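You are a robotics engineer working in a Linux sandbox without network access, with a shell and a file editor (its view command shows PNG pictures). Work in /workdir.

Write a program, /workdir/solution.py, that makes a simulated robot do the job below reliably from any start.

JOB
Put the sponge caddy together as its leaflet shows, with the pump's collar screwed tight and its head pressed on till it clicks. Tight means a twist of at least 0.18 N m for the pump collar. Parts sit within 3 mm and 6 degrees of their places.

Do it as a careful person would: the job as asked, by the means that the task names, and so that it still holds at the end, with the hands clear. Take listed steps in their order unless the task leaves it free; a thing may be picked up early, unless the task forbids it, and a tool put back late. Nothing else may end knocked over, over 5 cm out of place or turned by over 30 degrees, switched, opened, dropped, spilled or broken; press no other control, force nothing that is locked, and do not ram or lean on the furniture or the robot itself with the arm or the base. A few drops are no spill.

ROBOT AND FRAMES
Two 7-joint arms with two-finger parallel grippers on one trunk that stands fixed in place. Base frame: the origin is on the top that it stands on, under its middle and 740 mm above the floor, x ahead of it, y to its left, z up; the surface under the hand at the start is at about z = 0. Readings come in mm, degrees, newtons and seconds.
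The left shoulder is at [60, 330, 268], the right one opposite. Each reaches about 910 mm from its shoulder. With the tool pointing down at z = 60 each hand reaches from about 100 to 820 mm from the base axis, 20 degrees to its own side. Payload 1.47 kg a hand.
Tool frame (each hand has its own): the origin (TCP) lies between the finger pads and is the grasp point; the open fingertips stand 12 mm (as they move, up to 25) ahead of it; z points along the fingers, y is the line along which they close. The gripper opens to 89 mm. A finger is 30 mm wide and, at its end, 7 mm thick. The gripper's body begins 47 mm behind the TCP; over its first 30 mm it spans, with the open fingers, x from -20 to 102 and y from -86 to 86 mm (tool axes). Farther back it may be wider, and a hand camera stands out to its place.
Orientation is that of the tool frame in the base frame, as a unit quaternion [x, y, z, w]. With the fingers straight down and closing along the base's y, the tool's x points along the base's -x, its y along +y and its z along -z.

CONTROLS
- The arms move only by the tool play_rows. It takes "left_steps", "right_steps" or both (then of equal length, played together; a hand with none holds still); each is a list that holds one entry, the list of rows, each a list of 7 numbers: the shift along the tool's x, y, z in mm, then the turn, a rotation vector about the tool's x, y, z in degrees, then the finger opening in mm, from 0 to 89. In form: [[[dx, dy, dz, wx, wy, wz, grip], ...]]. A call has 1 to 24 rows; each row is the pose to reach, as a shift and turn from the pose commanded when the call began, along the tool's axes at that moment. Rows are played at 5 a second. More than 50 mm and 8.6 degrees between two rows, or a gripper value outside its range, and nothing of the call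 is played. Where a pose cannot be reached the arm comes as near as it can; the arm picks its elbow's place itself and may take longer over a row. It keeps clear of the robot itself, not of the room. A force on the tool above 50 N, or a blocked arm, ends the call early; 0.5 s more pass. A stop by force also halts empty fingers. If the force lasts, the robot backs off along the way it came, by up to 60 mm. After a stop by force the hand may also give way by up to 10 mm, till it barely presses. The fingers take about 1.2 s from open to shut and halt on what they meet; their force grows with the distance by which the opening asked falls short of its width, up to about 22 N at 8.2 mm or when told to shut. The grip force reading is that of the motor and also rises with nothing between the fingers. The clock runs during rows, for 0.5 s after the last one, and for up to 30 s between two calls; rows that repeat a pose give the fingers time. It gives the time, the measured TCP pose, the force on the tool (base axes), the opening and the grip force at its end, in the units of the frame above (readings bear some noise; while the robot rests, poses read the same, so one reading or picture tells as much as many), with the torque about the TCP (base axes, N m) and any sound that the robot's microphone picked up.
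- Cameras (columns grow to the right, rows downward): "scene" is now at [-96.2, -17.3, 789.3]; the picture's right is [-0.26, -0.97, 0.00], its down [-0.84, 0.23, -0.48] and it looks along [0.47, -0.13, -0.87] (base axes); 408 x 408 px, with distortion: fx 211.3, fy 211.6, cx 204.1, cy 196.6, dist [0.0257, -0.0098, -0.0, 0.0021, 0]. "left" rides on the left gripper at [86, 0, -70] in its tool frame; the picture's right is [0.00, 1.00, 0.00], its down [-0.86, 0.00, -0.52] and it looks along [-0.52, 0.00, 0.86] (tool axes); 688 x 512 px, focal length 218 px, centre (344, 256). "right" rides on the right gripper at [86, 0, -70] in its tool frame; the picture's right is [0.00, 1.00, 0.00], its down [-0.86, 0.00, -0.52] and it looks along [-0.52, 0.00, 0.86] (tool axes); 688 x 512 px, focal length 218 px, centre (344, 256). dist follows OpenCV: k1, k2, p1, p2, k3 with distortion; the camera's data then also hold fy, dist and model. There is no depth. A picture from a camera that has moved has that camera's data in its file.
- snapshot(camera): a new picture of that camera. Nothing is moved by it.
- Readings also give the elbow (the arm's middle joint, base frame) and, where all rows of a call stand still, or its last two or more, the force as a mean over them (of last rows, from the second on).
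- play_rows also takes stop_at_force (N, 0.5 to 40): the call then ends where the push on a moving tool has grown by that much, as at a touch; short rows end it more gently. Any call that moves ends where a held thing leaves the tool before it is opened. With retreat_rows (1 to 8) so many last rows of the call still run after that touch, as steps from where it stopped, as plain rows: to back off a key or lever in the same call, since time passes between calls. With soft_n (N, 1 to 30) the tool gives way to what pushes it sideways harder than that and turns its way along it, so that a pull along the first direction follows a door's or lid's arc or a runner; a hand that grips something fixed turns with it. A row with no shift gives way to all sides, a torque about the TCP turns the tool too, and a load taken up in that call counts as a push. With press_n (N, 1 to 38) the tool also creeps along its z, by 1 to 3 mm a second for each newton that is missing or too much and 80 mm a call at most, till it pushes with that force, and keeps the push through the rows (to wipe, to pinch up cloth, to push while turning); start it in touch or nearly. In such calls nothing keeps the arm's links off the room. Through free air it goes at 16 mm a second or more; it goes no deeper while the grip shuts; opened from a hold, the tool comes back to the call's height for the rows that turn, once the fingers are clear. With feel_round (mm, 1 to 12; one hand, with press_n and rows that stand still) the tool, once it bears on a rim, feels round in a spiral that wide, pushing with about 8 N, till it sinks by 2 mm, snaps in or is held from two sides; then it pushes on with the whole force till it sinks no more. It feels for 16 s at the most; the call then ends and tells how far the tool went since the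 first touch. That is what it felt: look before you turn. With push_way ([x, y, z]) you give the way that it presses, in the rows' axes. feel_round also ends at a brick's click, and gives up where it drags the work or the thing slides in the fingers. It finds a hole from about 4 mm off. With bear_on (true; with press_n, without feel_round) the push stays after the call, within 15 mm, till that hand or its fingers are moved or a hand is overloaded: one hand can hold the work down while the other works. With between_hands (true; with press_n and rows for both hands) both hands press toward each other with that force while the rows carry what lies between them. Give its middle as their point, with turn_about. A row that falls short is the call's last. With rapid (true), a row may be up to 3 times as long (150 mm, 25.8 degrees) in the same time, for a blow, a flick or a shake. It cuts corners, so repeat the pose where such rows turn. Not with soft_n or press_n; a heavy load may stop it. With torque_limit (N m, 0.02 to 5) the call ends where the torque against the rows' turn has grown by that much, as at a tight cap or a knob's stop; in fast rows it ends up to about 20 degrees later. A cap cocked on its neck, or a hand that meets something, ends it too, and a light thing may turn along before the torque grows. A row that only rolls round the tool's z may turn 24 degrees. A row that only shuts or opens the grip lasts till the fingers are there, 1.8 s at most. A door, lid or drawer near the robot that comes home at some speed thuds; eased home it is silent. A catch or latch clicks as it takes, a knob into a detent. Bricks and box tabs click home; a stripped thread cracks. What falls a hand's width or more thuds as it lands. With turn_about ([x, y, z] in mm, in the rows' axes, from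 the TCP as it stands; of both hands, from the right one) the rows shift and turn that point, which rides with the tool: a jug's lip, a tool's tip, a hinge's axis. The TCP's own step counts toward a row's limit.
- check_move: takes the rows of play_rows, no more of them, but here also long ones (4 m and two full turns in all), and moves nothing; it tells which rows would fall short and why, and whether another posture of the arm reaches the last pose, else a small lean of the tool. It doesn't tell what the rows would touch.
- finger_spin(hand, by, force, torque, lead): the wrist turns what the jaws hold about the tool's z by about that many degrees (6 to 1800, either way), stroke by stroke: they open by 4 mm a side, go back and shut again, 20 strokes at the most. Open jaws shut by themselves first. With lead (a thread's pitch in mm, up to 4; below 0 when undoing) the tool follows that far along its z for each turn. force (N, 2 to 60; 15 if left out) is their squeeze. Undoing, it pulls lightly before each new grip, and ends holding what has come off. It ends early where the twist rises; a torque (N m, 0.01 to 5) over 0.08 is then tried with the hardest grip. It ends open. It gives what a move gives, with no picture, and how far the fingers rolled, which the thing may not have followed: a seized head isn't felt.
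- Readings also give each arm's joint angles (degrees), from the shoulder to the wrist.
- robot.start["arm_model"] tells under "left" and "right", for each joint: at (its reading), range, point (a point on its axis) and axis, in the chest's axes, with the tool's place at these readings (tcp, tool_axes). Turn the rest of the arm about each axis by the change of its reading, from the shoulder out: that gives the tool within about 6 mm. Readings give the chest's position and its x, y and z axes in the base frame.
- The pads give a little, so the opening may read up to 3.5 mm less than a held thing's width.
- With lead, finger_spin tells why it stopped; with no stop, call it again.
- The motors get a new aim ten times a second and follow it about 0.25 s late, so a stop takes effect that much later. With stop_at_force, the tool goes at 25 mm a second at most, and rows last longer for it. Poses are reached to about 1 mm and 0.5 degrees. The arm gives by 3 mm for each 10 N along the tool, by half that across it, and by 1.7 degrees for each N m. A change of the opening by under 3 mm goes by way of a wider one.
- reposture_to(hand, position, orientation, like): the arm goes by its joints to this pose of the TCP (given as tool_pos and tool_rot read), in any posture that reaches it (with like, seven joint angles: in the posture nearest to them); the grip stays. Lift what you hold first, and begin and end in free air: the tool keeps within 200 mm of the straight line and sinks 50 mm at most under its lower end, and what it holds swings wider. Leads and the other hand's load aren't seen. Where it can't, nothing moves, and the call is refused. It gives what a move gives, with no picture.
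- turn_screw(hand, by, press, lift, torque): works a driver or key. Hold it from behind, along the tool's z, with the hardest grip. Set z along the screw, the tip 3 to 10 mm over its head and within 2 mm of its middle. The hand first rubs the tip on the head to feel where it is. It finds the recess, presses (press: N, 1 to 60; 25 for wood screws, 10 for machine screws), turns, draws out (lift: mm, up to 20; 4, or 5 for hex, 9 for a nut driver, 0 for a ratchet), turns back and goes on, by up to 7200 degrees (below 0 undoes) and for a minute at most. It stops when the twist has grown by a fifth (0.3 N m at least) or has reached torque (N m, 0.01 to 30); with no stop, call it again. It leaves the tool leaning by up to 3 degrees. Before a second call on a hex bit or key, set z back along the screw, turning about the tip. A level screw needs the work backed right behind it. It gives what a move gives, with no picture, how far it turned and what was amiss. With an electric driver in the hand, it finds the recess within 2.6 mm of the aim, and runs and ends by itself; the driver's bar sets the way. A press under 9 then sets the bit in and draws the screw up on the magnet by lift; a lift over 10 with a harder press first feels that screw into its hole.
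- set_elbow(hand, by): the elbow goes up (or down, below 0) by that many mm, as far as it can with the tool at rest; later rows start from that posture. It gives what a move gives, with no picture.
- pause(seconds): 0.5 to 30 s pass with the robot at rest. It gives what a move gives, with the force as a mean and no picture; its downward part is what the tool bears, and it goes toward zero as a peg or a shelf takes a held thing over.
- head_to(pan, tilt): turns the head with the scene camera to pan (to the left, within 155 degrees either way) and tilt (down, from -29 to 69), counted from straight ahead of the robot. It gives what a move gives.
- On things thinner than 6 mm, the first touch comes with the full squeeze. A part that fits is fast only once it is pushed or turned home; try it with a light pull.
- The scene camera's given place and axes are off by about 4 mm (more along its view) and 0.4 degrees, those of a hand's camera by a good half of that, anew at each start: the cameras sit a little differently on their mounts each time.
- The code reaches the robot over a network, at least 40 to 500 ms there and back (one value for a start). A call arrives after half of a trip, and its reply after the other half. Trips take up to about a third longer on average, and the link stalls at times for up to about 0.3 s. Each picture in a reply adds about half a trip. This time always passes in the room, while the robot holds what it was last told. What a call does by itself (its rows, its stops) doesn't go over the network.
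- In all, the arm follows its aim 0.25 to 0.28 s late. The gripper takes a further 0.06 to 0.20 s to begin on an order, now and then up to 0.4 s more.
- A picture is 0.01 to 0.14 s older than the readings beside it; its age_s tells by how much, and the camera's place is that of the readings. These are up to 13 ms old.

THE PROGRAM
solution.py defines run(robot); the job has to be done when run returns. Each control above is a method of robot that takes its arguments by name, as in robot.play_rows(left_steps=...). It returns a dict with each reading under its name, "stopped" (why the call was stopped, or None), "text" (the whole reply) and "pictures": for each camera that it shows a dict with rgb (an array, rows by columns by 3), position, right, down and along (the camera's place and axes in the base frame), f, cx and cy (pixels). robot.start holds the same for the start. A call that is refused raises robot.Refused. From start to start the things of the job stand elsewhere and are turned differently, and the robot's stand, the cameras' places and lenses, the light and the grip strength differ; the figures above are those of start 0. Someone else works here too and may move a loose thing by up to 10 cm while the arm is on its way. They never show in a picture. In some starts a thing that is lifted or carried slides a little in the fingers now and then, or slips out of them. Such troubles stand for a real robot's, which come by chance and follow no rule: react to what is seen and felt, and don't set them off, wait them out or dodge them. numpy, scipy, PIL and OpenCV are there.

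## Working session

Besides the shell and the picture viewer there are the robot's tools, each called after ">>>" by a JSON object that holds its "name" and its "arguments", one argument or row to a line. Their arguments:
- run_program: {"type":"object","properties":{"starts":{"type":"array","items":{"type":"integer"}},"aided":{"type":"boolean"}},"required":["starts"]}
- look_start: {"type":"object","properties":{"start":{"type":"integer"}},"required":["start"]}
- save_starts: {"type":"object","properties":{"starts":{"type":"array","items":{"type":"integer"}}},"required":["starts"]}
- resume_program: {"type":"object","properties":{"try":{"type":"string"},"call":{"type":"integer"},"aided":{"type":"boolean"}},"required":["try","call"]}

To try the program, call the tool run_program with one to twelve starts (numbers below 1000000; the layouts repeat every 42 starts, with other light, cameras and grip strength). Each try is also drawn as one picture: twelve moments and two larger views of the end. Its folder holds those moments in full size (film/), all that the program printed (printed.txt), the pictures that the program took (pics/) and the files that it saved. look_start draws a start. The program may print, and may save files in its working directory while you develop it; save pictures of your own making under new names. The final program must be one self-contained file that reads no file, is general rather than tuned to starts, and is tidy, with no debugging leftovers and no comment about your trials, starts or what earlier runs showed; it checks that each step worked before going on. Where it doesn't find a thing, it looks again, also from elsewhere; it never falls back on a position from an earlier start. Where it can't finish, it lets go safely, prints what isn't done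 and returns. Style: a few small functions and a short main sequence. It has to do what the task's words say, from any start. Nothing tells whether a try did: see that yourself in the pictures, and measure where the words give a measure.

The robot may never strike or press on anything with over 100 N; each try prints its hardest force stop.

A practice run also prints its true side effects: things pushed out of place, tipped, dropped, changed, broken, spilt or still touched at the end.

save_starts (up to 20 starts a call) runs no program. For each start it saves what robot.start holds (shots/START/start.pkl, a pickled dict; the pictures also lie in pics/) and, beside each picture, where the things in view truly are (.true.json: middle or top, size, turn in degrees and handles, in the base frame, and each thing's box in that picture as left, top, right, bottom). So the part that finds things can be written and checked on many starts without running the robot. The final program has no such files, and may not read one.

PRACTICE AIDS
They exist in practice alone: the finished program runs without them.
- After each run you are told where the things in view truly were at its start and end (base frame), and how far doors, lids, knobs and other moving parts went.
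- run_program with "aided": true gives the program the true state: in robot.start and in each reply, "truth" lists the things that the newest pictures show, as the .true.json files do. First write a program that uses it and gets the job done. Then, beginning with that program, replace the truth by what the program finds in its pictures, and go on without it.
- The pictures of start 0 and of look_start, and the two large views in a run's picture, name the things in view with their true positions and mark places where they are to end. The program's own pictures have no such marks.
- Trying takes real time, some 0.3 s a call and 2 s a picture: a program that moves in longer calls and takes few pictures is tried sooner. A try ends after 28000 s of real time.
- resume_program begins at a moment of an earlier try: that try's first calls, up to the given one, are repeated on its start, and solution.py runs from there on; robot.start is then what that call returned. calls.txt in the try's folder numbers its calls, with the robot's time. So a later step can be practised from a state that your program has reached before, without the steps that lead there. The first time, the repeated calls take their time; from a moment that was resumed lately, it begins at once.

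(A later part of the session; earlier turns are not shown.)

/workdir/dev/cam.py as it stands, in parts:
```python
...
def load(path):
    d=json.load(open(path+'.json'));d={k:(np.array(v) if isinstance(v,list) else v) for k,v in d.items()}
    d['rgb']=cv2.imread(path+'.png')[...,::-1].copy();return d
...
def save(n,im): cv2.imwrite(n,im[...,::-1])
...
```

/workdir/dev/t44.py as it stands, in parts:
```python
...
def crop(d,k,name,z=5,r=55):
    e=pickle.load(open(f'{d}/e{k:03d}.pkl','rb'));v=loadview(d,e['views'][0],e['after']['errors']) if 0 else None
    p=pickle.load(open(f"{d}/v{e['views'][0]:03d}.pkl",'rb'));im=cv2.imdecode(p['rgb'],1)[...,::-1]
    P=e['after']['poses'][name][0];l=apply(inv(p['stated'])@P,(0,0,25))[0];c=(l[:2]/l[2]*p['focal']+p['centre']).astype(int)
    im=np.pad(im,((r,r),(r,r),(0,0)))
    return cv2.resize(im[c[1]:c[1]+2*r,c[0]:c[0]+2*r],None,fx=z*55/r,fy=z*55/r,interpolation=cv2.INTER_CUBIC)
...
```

View /workdir/runs/047_start137/film.png

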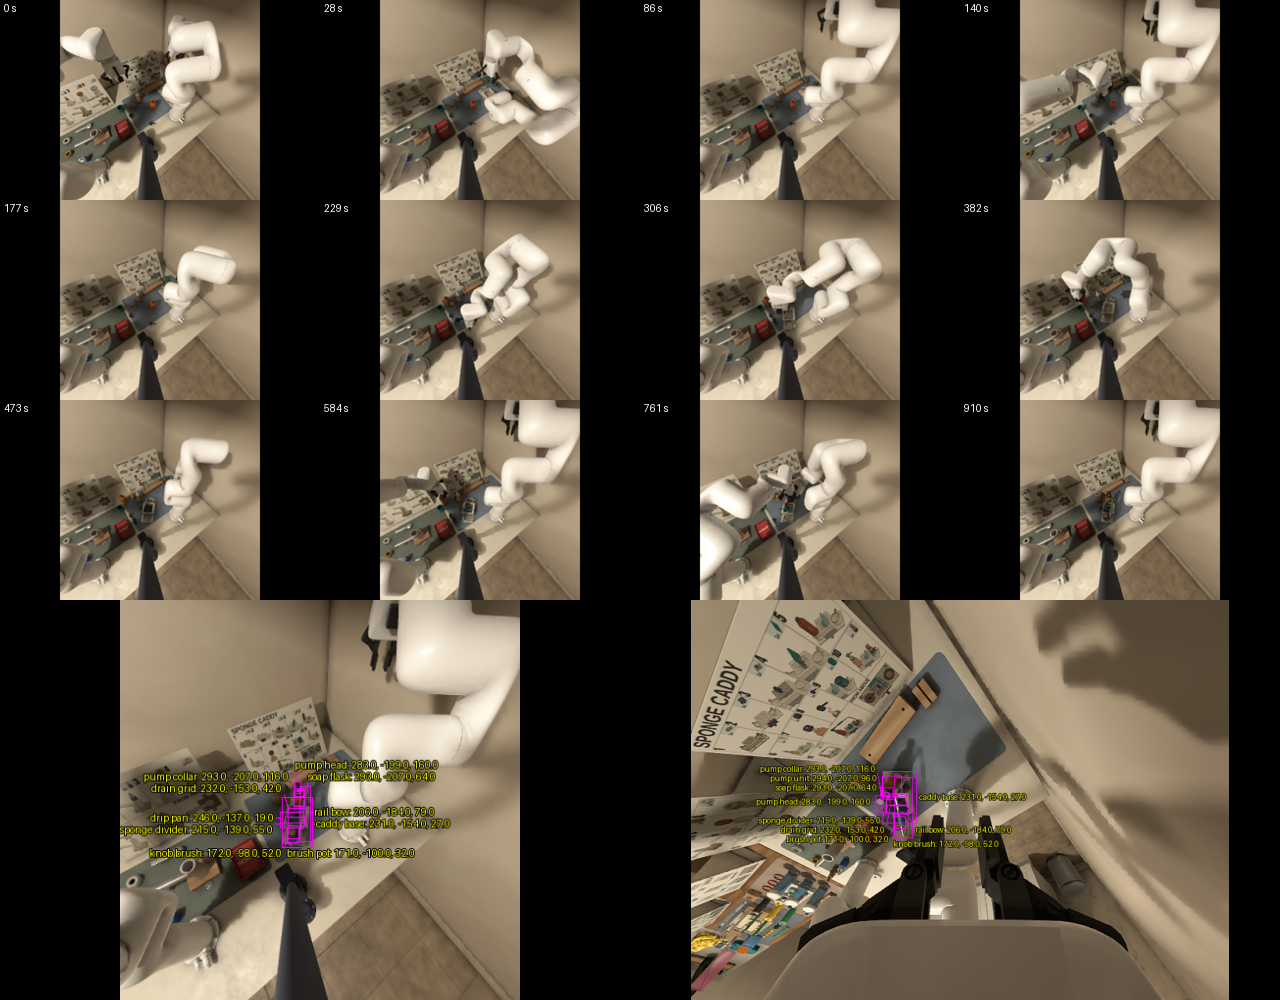

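```bash
cd /workdir; sed -n 400,425p solution.py; sed -n 2025,2225p solution.py
```

```text
             mark=(0, 0, 90), lies=[(1, 0, 0.11)])
COLLAR = Shape("black", [Turned([(14.4, 0), (17.5, 0), (17.5, 17.6), (16.8, 19), (8.5, 19), (8.5, 16.5), (14.4, 16.5)])], 0,
               lies=[SIDE, TOP], leans=30, falls=6)
HEAD = Shape("black", [Turned([(3.9, 0), (11.5, 0), (11.5, 13.5), (13.3, 13.5), (13.3, 19.5), (11.1, 21), (0, 21), (0, 12),
                               (3.9, 12)]), rod((12, 0, 17.3), (39.4, 0, 15.5), 3.3)], mark=(0, 0, 12),
             lies=[(-0.25, 0.96, 0.16), (-0.25, -0.96, 0.16), TOP], leans=20, falls=9)
POT = Shape("teal", [Turned([(0, 0), (25.9, 0), (25.9, 47.8), (22.8, 47.8), (22.8, 4), (0, 4)])], 0, lies=[SIDE, TOP])
BRUSH = Shape("wood bristle", [Turned([(0, 0), (19.6, 0), (19, 25.5), (20.4, 25.5), (20.4, 36), (11, 44), (10.6, 50),
                                       (12.8, 56), (15.9, 61), (15.9, 73), (14.6, 76), (12, 78.2), (7, 79.6), (0, 80)])],
              0, lies=[(1, 0, -0.07)])
RAIL = Shape("teal steel", [*[rod((x, 0, 0), (x, 0, 120), 4) for x in (-98, 98)],
                            *[rod((x * 98, 0, 120), (x * 83, 0, 135), 4) for x in (-1, 1)],
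                            rod((-83, 0, 135), (83, 0, 135), 4), rod((-30, 0, 135), (30, 0, 135), 7)], 180,
             mark=(0, 0, 135), lies=[(0, 1, 0.02)])
RAIL_BLOCK = Shape("wood", [Box((-120, 120), (-30, 30), (0, 34))], 180)
DIVIDER_BLOCK = Shape("wood", [Box((-24, 24), (-30, 30), (0, 22))], 180)
PUMP_STAND = Shape("wood", [Turned([(0, 0), (30, 0), (30, 8), (19.5, 10), (19.5, 100), (9, 100), (9, 8), (0, 8)])], 0)
LEAFLET = Shape("white", [Box((-210, 210), (-2, 2), (0, 302))], lies=[(0, -0.49, 0.87)])
TRAY = Shape("red", [Box((-68, 68), (-50, 50), (0, 22))], 180)


def fingertip(opening):
    """How far the fingertips stand ahead of the grasp point."""
    return np.sqrt(55 ** 2 - (opening / 2 - 8.5) ** 2) - 29.7



# ---------------------------------------------------------------- the job

LEAFLET_STEPS = {  # for each part: what it goes into, its place there, and the shifts to line it up at
    "pan": ("base", (0, -22.3, 9), [(0, -89, 48), (0, -89, 1.4)]),
    "grid": ("base", (0, 0, 26), [32 * UP]),
    "divider": ("base", (22, 0, 30), [28 * UP]),
    "flask": ("base", (-81.5, 0, 8), [30 * UP]),
    "pump": ("flask", (0, 0, 22), [95 * UP, 36 * UP]),
    "collar": ("pump", (0, 0, 83), [54 * UP, 30 * UP]),
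    "head": ("collar", (0, 0, 42.7), [16 * UP]),
    "pot": ("base", (81.5, 0, 8), [30 * UP]),
    "brush": ("pot", (0, 0, 4.3), [48 * UP]),
    "rail": ("base", (0, 40.6, 8), [32 * UP])}
STEADYING = [Grip(pose((0, 0, 68), rot=downward(0, -tilt)) @ pose((0, 0, -12)), 56, abs(tilt - 55) / 10, True)
             for tilt in (55, 65, 48)]  # on the flask, from its side, with the camera under the hand
SITE = np.vstack([lattice(span(120, 20), span(56, 14), [3]), lattice(span(48, 16), np.arange(-185, -60, 15), [3])])
SCREWING = Grip(pose((0, 0, 129), rot=downward(0)), 34, 0, True)  # on the collar, from the flask's foot
STROKE = 36  # how far the hand rolls to either side
TIGHT = 0.25  # N m
SCREWED_DOWN = (0, 0, 77)  # the tight collar's place on the pump


class Assembler(Fitter):
    """Follows the leaflet."""
    site = None

    def seat(self, name):
        parent, place, entries = LEAFLET_STEPS[name]
        return Seat(self.things[parent], [pose(place)], entries)

    def seat_cost(self, thing, seat):
        """How awkward the step is that sets the thing in its seat."""
        if thing.name in HOLDERS and not self.transfer(thing, seat):
            return np.inf
        screwing = self.screwing_ways(self.things["flask"].pose)[0] - 3 if thing.shape is COLLAR else 0
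        return max(screwing, min([np.inf] + [cost for cost, *_ in self.fitting_grips(thing, seat, thing.grips)]))

    def reach_cost(self, thing, _):
        """How awkward it is to get at a part that still lies where it was."""
        if thing.moves or thing.name in HOLDERS:
            return 0
        planner, frames = self.planner([thing], self.loose(thing)), thing.shape.twins(thing.pose)
        costs = (grip.cost + way.cost - IN_THE_WAY * way.blockers.bit_count() for grip in thing.grips
                 for arm in self.arms for way in planner.grip_ways(arm, grip, frames, [40 * UP]))
        return next((cost for cost in costs if cost < 5), np.inf)

    def rehearse(self, site, judge):
        """Goes through the steps in thought with the base at this pose; gives the worst one's cost and part."""
        kept, costs = {thing: dict(vars(thing)) for thing in self.things.values()}, {}
        self.things["base"].pose = site
        for name in LEAFLET_STEPS:
            thing, seat = self.things[name], self.seat(name)
            costs[thing] = judge(thing, seat)
            seat.receive(thing)
            if costs[thing] == np.inf:
                break
        for thing, state in kept.items():
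            vars(thing).update(state)
        return max(costs.values()), max(costs, key=costs.get)

    def sites(self):
        """Other poses for the base with room for its drawer: within both arms' reach, free and near ones first."""
        base = self.things["base"]
        sites = (self.scene.mat @ pose(lattice(span(120, 20), span(240, 20), [0])[:, None], np.arange(0, 360, 20))).reshape(-1, 4, 4)
        marks = Terrain(self.scene, [base]).meets(apply(sites, SITE), 10, 0)
        sites, marks = (values[marks & ~bits(self.loose()) == 0] for values in (sites, marks))
        reaches = norm(apply(sites, [(-81, 0, 0), (0, -230, 0), (81, 0, 0)])[:, None, :, :2]
                       - np.array([arm.chain.shoulder[None, :2] for arm in self.arms]))
        beyond = np.abs(reaches - reaches.clip(270, 640))
        costs = (beyond[..., 0].sum(1) + beyond[..., 1:].min(1).sum(1)) / 40 + [int(mark).bit_count() for mark in marks]
        costs += norm((sites - base.pose)[:, :3, 3]) / 400 + np.abs(yaw_of(inv(base.pose) @ sites)) / 200
        for _ in range(min(len(sites), 24)):
            best = sites[costs.argmin()]
            yield best
            costs += 9 * (norm(apply(sites, (100, 0, 0)) - apply(best, (100, 0, 0)))[:, 0] < 60)

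    def choose_site(self):
        """Where the base is to stand: where it is, unless the job cannot be done well there."""
        base = self.things["base"]
        best, cost = base.pose, self.rehearse(base.pose, self.seat_cost)[0] - 1
        for site in self.sites() if cost > 2 else ():
            if self.transfer(base, on_table(site[None])) and (new_cost := self.rehearse(site, self.seat_cost)[0]) < cost:
                best, cost = site, new_cost
            if cost < 2:
                break
        return best

    def prepare(self):
        """Sets aside what the caddy would put out of reach and moves the base if need be; tells whether all is ready."""
        base = self.things["base"]
        self.site = self.choose_site() if self.site is None else self.site
        if not any(arm.load for arm in self.arms):
            cost, thing = self.rehearse(self.site, self.reach_cost)
            if cost == np.inf and self.setbacks < 4:
                self.set_aside(thing, apply(self.site, SITE * (1.3, 1.3, 1)))
                return False
            if sum(apart(base.pose, self.site)) < 12:
                return True
        self.advance(base, on_table(self.site[None]))
        return False

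    def screwing_ways(self, flask):
        """The best pair of ways: one hand to steady the flask at this pose, the other to turn the collar."""
        planner, pairs = self.planner([self.things[name] for name in ("flask", "pump", "collar")], self.loose()), []
        holds = [(way.cost + grip.cost, way) for grip in STEADYING for arm in self.arms
                 for way in planner.grip_ways(arm, grip, FLASK.twins(flask), [0 * UP])]
        for cost, hold in sorted(holds, key=lambda entry: entry[0]):
            if pairs and cost > min(pairs, key=lambda entry: entry[0])[0] - 0.5:
                break
            arm = self.other(hold.arm)
            facing = np.degrees(np.arctan2(*hold.tools[0, 1::-1, 2]))
            tools = pose(flask[:3, 3], facing + np.array([0, -15, 15])) @ SCREWING.tool
            lines = tools[:, None] @ pose([(0, 0, -back) for back in (0, 35, BACK_OFF, 0, 0)], STROKE * np.array([0, 0, 0, 1, -1]))
            planner.idle[arm] = hold.arm.chain.balls(hold.postures[0])
            turns = planner.ways(arm, lines, merged(planner.terrain.meets_hand(lines, SCREWING.opening)))
            pairs += [(cost + turn.cost + 0.3 * turn.choice, hold, turn) for turn in turns]
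        return min(pairs, key=lambda entry: entry[0], default=(np.inf, None, None))

    @staticmethod
    def screw(arm):
        """Turns the collar stroke by stroke until it stops at once, and bears the twist; tells whether it did.

        The grip is light, so that it slips before the thread can strip, and grows only after the thread's length."""
        middle = arm.tool
        for stroke in range(18):
            arm.move(middle @ pose(yaw=-STROKE))
            idle = arm.torque[2]
            arm.grip(SCREWING.width - 5 - max(0, stroke - 11))
            if not arm.glide(middle @ pose((0, 0, 1.5), STROKE), torque_limit=TIGHT):
                arm.glide(arm.tool @ pose(yaw=4), hold=3)
            tight = abs(arm.torque[2] - idle) > TIGHT and yaw_of(inv(middle) @ arm.tool) < 0
            middle = shifted(middle, arm.force * (0.1, 0.1, 0))
            arm.grip(SCREWING.opening)
            if tight:
                break
        arm.move(middle)
        return tight

    def tighten(self):
        """Screws the collar down while the other hand keeps the flask from turning; tells whether it is tight."""
        flask, collar = self.things["flask"], self.things["collar"]
        _, hold, turn = self.screwing_ways(flask.pose)
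        if not hold:
            raise Failed("the two hands do not both get to the flask")
        if not self.make_room([hold, turn]) or not self.reach_for(flask, hold, STEADYING[0].opening):
            return False
        try:
            hold.arm.grip(0)
            turn.tools = shifted(turn.tools, (collar.pose - turn.tools[0])[:3, 3] * (1, 1, 0))
            if not self.reach_for(collar, turn, SCREWING.opening, alone=False):
                return False
            tight = self.screw(turn.arm)
            self.withdraw(turn.arm, SCREWING.opening)
            self.park(turn.arm)
        finally:
            self.withdraw(hold.arm, STEADYING[0].opening)
        self.inspect(collar, Seat(self.things["pump"], [pose(SCREWED_DOWN)], [UP]), [hold.arm.picture()], 1.5)
        return tight

    def aim_spout(self):
        """Tells whether the fitted head's spout points along the caddy; if not, turns it that way."""
        head, base = self.things["head"], self.things["base"]
        if abs(yaw_of(inv(head.pose) @ base.pose)) < 3:
            return True
        planner, grips = self.planner([head]), [grip for grip in head.grips if grip.firm]
        ways = (way for grip, arm in product(grips, self.arms) for way in planner.grip_ways(arm, grip, head.pose[None], [UP]))
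        if not (way := next(ways, None)):
            raise Failed("no hand gets to the head")
        if self.reach_for(head, way, grips[0].opening):
            way.arm.grip(0)
            turn = head.pose @ pose(yaw=yaw_of(inv(head.pose) @ base.pose)) @ inv(head.pose)
            way.arm.glide(turn @ way.arm.tool, torque_limit=0.12)
            self.withdraw(way.arm, grips[0].opening)
            self.look_at_caddy([way.arm.picture()], head)
        return False

    def steps(self):
        """The leaflet's steps in their order, each with the action that is repeated until it is done."""
        for name in LEAFLET_STEPS:
            yield f"fit the {name}", partial(self.advance, self.things[name], self.seat(name))
            if name == "collar":
                yield "tighten the collar", self.tighten
            elif name == "head":
                yield "aim the spout", self.aim_spout


def run(robot):
    cell = Assembler(robot)
    steps = dict(cell.steps())
    try:
        cell.get_bearings()
        cell.take_stock()
        cell.persist(cell.prepare)
        for name in list(steps):
            cell.persist(steps[name])
            del steps[name]
        print("The caddy is put together.")
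    except Exception as trouble:
        print(f"Stopped: {trouble}. Not done: {', '.join(steps)}.")
    cell.stand_clear()
```

```bash
cd /workdir; grep -n "sit right" solution.py; ls runs/048_start142/pics | tail -8; tail -30 runs/048_start142/calls.txt
```

```text
1975:        raise Failed(f"the {thing.name} does not sit right") if seen else Missing(thing, "is not seen in its seat")
435_right.json
435_right.png
440_right.json
440_right.png
444_right.json
444_right.png
446_right.json
446_right.png
378 754.8 s play_rows
379 755.0 s snapshot
380 756.9 s play_rows
381 757.1 s snapshot
382 760.2 s play_rows
383 762.0 s reposture_to
384 763.3 s play_rows
385 763.5 s snapshot
386 765.1 s play_rows
387 767.6 s play_rows
388 769.2 s play_rows
389 771.7 s play_rows
390 772.9 s reposture_to
391 774.2 s play_rows
392 774.5 s snapshot
393 777.2 s play_rows
394 777.4 s snapshot
395 779.1 s play_rows
396 782.0 s play_rows
397 783.4 s play_rows
398 785.5 s play_rows
399 785.7 s snapshot
400 789.1 s reposture_to
401 790.4 s play_rows
402 792.4 s play_rows
403 792.6 s snapshot
404 794.4 s play_rows
405 794.6 s snapshot
406 798.6 s reposture_to
407 799.9 s play_rows
```

```bash
cd /workdir; sed -n 1870,2024p solution.py; sed -n 375,399p solution.py
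```

```text
        thing, shifts = arm.load, seat.shifts()
        off = (thing.pose - seat.nearest(thing))[:3, 3]
        along = unit(shifts[-1]) * (off @ unit(shifts[-1]))
        if norm(off - along) < 12:
            arm.move(*shifted(arm.tool, [*shifts[::-1], shifts[0] + ABOVE] - along), step=10)

    @staticmethod
    def withdraw(arm, opening):
        arm.load = None
        arm.grip(opening)
        arm.move(arm.tool @ pose((0, 0, -BACK_OFF)), step=15)

    def line_up(self, arm, seat):
        """Looks at the held thing and its seat; gives the pose of the tool that has the thing in the seat."""
        thing, views = arm.load, [arm.picture()]
        if seat.parent in self.things["base"].family():
            self.look_at_caddy(views, seat.parent)
        elif seat.parent:
            self.measure(seat.parent, views)
        if thing.shape is HEAD:
            self.scene.find_spout(thing, views)
        arm.unsure = not self.scene.track(thing, views, IN_HAND, arm.tool)
        return seat.nearest(thing) @ inv(thing.pose) @ arm.tool

    def insert(self, arm, seat, reaches):
        """Brings the held thing from above its entry home; tells whether it got there.

        Each time it is caught, it feels round as far as the next of the reaches (0: it is lifted and aimed anew)."""
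        shifts, home = seat.shifts(), self.line_up(arm, seat)
        if np.any(np.greater(apart(arm.tool, shifted(home, shifts[0] + ABOVE)), (20, 10))):
            raise Failed(f"the {arm.load.name} is not lined up as planned")
        for last, shift in zip([shifts[0] + ABOVE, *shifts], shifts):
            if not arm.glide(shifted(home, last), shifted(home, shift), step=5, stop_at_force=5):
                return False
            home = self.line_up(arm, seat)
        outward, clicks = unit(shifts[-1]), arm.load.shape is HEAD and seat.parent is not None
        arm.glide(shifted(home, shifts[-1]))
        arm.heard, near = "", NEARLY + 3 * clicks
        for reach in (*reaches, None):
            arm.glide(shifted(home, -5 * outward), step=4, stop_at_force=TOUCH)
            if (arm.tool - home)[:3, 3] @ outward > near:
                home = self.line_up(arm, seat)
            off = (arm.tool - home)[:3, 3]
            if off @ outward < near:
                return not clicks or self.click(arm, home)
            if reach is None or not seat.parent:
                return False
            if reach:
                arm.play(arm.aim[None], press_n=TOUCH + 1, feel_round=reach, push_way=(-outward @ arm.aim[:3, :3]).tolist())
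                home, near = shifted(arm.tool, -outward * ((arm.tool - home)[:3, 3] @ outward)), 2 * NEARLY
            else:
                aside = off - outward * (off @ outward) + np.cross(outward, CHANCE.normal(0, 0.4, 3))
                home = shifted(home, -0.6 * aside.clip(-1.5, 1.5))
                arm.glide(shifted(arm.tool, 4 * outward), shifted(home, (off @ outward + 4) * outward))

    @staticmethod
    def click(arm, home):
        """Presses the head down the stem; tells whether it was heard to click."""
        if (arm.tool - home)[2, 3] > -3:
            arm.glide(shifted(home, -13 * UP), step=4, stop_at_force=PRESS)
        return "snap" in arm.heard

    def put(self, arm, seat):
        """Sets the held thing in the seat, lets go and looks at it."""
        thing, grip = arm.load, held_grip(arm)
        thing.seat = seat
        ways = self.leave_ways(self.planner(), arm, grip, thing, seat)
        if not ways:
            raise Failed(f"the {thing.name} cannot be set there with this grip")
        self.travel(arm, ways[0].postures[-1])
        round_foot = thing.shape is HEAD or not thing.shape.period
        for reaches in [(2, 3.5), (3, 4.5), (5, 6.5)] if round_foot else [(0, 0, 0), (0, 0, 2, 3.5), (0, 3, 5)]:
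            if self.insert(arm, seat, reaches):
                break
            self.back_out(arm, seat)
            if arm.unsure:
                self.let_go(arm)
        else:
            raise Failed(f"the {thing.name} does not go in")
        arm.ease()
        self.withdraw(arm, grip.opening)
        thing.place(seat.nearest(thing))
        thing.moves += 1
        views = [arm.picture()]
        if thing.shape is HEAD and seat.parent:
            seat.receive(thing)
            self.look_at_caddy(views, thing)
        elif seat.parent in self.things["base"].family():
            self.inspect(thing, seat, views)
            seat.receive(thing)
        elif not self.measure(thing, views):
            raise Missing(thing, "did not stay where it was set down")

    def inspect(self, thing, seat, views, proud=2.5):
        """Makes sure that the thing is in its seat and stands no more than so proud; in doubt, more views are taken."""
        for doubt in (False, True):
            views = views + (self.views_of(thing.middle, thing.middle[2] + 140) if doubt else [])
            self.look_at_caddy(views, seat.parent)
            thing.place(seat.nearest(thing))
            seated, middle = thing.pose, thing.middle
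            seen = self.scene.track(thing, views, SEATED, seated)
            depth = (thing.pose - seated)[:3, 3] @ unit(seat.shifts()[-1])
            errors = depth, norm(thing.middle - middle), apart(seated, thing.pose)[1]
            if seen and np.all(np.less(errors, (proud, min(2.2 + 0.4 * self.setbacks, 4), 5.5))):
                return thing.place(seated)
        raise Failed(f"the {thing.name} does not sit right") if seen else Missing(thing, "is not seen in its seat")

    def set_down(self, arm):
        """Gets rid of what the hand holds, on the first free seat that it reaches."""
        for seat in self.free_seats(arm.load, NOWHERE) if self.setbacks < 6 else ():
            if self.leave_ways(self.planner(), arm, held_grip(arm), arm.load, seat):
                return self.put(arm, seat)
        self.let_go(arm)

    def let_go(self, arm):
        """Lowers what the hand holds over a free spot and lets it go as it touches, however it then lies."""
        thing, planner = arm.load, self.planner()
        for seat in (replace(seat, entries=[50 * UP]) for seat in self.free_seats(thing, NOWHERE) if not seat.parent):
            if ways := self.leave_ways(planner, arm, arm.hold, thing, seat):
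                self.travel(arm, ways[0].postures[-1])
                self.lower(arm)
                raise Missing(thing, "was let go where it touched the table")
        raise Failed(f"there is no place to set the {thing.name} down")

    def stand_clear(self):
        """Sets down whatever is held, if need be straight below, and parks both arms."""
        for arm in sorted(self.parking, key=lambda arm: (arm.load is None, arm.parked)):
            for action in (self.set_down, self.lower, self.park):
                try:
                    if arm.load or action == self.park:
                        action(arm)
                except Failed as trouble:
                    print(trouble)

    def lower(self, arm):
        arm.glide(shifted(arm.tool, -arm.tool[2, 3] * UP), step=5, stop_at_force=3)
        self.withdraw(arm, held_grip(arm).opening)

    def persist(self, action):
        """Repeats an action until it tells that it is done, looking for what has gone missing in between."""
        self.setbacks, self.left.dead_ends, self.right.dead_ends = 0, [], []
        for _ in range(40):
            try:
                for thing in self.things.values():
                    if thing.lost:
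                        self.find(thing)
                if action():
                    return
            except Failed as trouble:
                self.setbacks += 1
                if self.setbacks > 12:
                    raise
                self.note_setback(trouble)
        raise Failed("the work does not get on")

SIDE, TOP = (1, 0, 0), (0, 0, -1)
DIRECTIONS = unit(Box((-1, 1), (-1, 1), (-1, 1)).skin(0.4))

BASE = Shape("cream", [
    Box((-113.6, 113.6), (-50.1, 51), (2.3, 7.6)),
    *[Box(x, (-50.1, 50.1), (7.6, 54)) for x in ((-48.9, -43.2), (43.2, 48.9))],
    *[Box(x, (-50.1, 36), (7.6, 26.5)) for x in ((-43.2, -39.1), (39.1, 43.2))],
    *[Box(x, y, (low, 54)) for x in ((-43.2, 19.3), (24.7, 43.2)) for y, low in (((36, 50.1), 7.6), ((-50.1, -36), 26.1))],
    Box((19.3, 24.7), (41.3, 50.1), (7.6, 54)), Box((19.3, 24.7), (-50.1, -41.3), (26.1, 54)),
    Box((19.3, 24.7), (36, 41.3), (7.6, 30)), Box((19.3, 24.7), (-41.3, -36), (26.1, 30)),
    *[Turned([(26.9, 7.6), (31, 7.6), (31, 35.8), (28.5, 35.8), (26.9, 34.3)], pose((x, 0, 0))) for x in (-81.5, 81.5)],
    *[tube(x, 40.6, 4.8, 8.5, (7.6, 36)) for x in (-98, 98)]])
PAN = Shape("slate", [
    Box((-38.1, 38.1), (-28.7, 55), (0.7, 3.2)), Box((-35.1, 35.1), (52.7, 55), (3.2, 12.7)),
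    *[Box(x, (-28.7, 55), (3.2, 12.7)) for x in ((-38.1, -35.1), (35.1, 38.1))], Box((-37.5, 37.5), (55, 56.5), (2.4, 10.9)),
    Box((-43.8, 43.8), (-32.6, -28.7), (0.7, 20.8)), Box((-6.7, 6.7), (-56, -32.6), (1.2, 18.8))],
    mark=(0, 12, 8), lies=[(0, -0.09, -1)], leans=60)
GRID = Shape("steel slate", [Box((-42, 42), (-35, 35), (0, 3.7)), Box((-5.2, 5.2), (-11, 11), (3.7, 31.9))], 180,
             mark=(0, 0, 3), lies=[(0, -0.78, -0.63), (0.62, 0, -0.78)], leans=55)
DIVIDER = Shape("teal", [Plate((-2, 2), [(38, 0), (40, 2), (40, 44), (34, 50), (-34, 50), (-40, 44), (-40, 2), (-38, 0)])],
                180, lies=[SIDE])
FLASK = Shape("amber", [Turned([(0, 0), (24.5, 0), (26, 1.5), (26, 85.5), (22, 91.5), (13.5, 96.5), (13.5, 111.8),
                                (10.2, 111.8), (10.2, 90), (0, 90)])], 0, lies=[SIDE])
PUMP = Shape("white", [Turned([(0, 0), (2.5, 0), (2.5, 59), (4, 59), (7.9, 63), (7.9, 90), (13, 90), (13, 92.4), (7.9, 92.4),
                               (7.9, 109.4), (3.9, 109.4), (3.9, 131.7), (0, 131.7)])], 0,
```

```bash
cd /workdir; cat > dev/ends.py <<'EOF'
import glob, json, numpy as np
from PIL import Image, ImageDraw
ends = {133:(370,-114),134:(364,-126),135:(333,-166),136:(370,-173),137:(231,-154),138:(400,-158),139:(271,-51),140:(329,-93),141:(388,-173),142:(407,-181)}
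sheet = Image.new('RGB', (5*380, 2*380))
for i,(s,xy) in enumerate(ends.items()):
    d = glob.glob(f'runs/04[678]_start{s}')[0]
    f = sorted(glob.glob(d+'/pics/*_left.png')+glob.glob(d+'/pics/*_right.png'))[-1]
    c = json.load(open(f[:-4]+'.json'))
    if i == 0: print(c)
    p = np.array([*xy, 70.]) - np.array(c['position'])
    z = p @ np.array(c['along'])
    u, v = c['cx'] + c['f']*(p@np.array(c['right']))/z, c['cy'] + c['f']*(p@np.array(c['down']))/z
    r = min(250, c['f']*165/z)
    im = Image.open(f).convert('RGB').crop((int(u-r), int(v-r), int(u+r), int(v+r))).resize((380,380), Image.LANCZOS)
    ImageDraw.Draw(im).text((5,5), str(s), fill=(255,255,0))
    sheet.paste(im, (i%5*380, i//5*380))
sheet.save('dev/ends.png')
EOF
python3 dev/ends.py; for s in runs/04[678]_*; do cmp $s/solution.py solution.py && echo same $s; done; grep -n -i -E "#.*(trial|start [0-9]|run [0-9]|earlier|debug|todo)|truth|open\(|pickle|np\.load|imread|imwrite" solution.py; grep -n "^import\|^from\|print(" solution.py
```

```text
{'position': [360.4, -20.1, 275.4], 'right': [0.7462, 0.4344, -0.5045], 'down': [0.6562, -0.6078, 0.4473], 'along': [-0.1123, -0.6647, -0.7386], 'f': 217.6, 'cx': 344.0, 'cy': 256.0, 'age_s': 0.062}
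same runs/046_start133
same runs/046_start134
same runs/046_start135
same runs/046_start136
same runs/047_start137
same runs/047_start138
same runs/047_start139
same runs/047_start140
same runs/048_start141
same runs/048_start142
7:from copy import copy
8:from dataclasses import dataclass, replace
9:from functools import cache, cached_property, partial
10:from itertools import product
12:import cv2
13:import numpy as np
14:from scipy import ndimage
15:from scipy.spatial.transform import Rotation
1513:        print(f"{trouble}; trying again")
2002:                    print(trouble)
2222:        print("The caddy is put together.")
2224:        print(f"Stopped: {trouble}. Not done: {', '.join(steps)}.")
```

View /workdir/dev/ends.png

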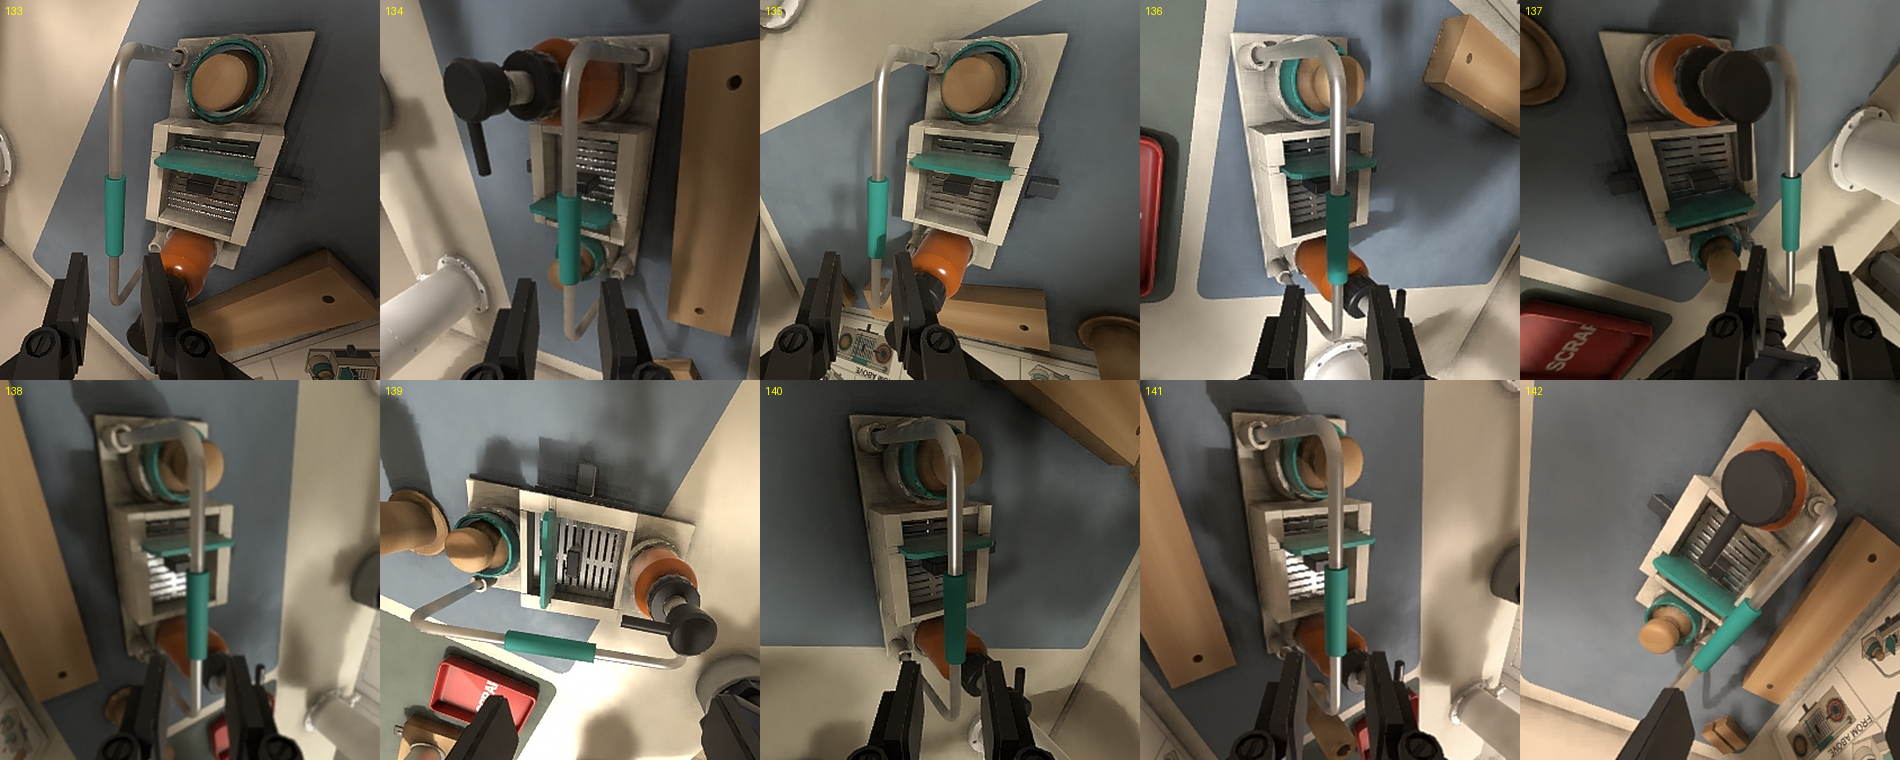

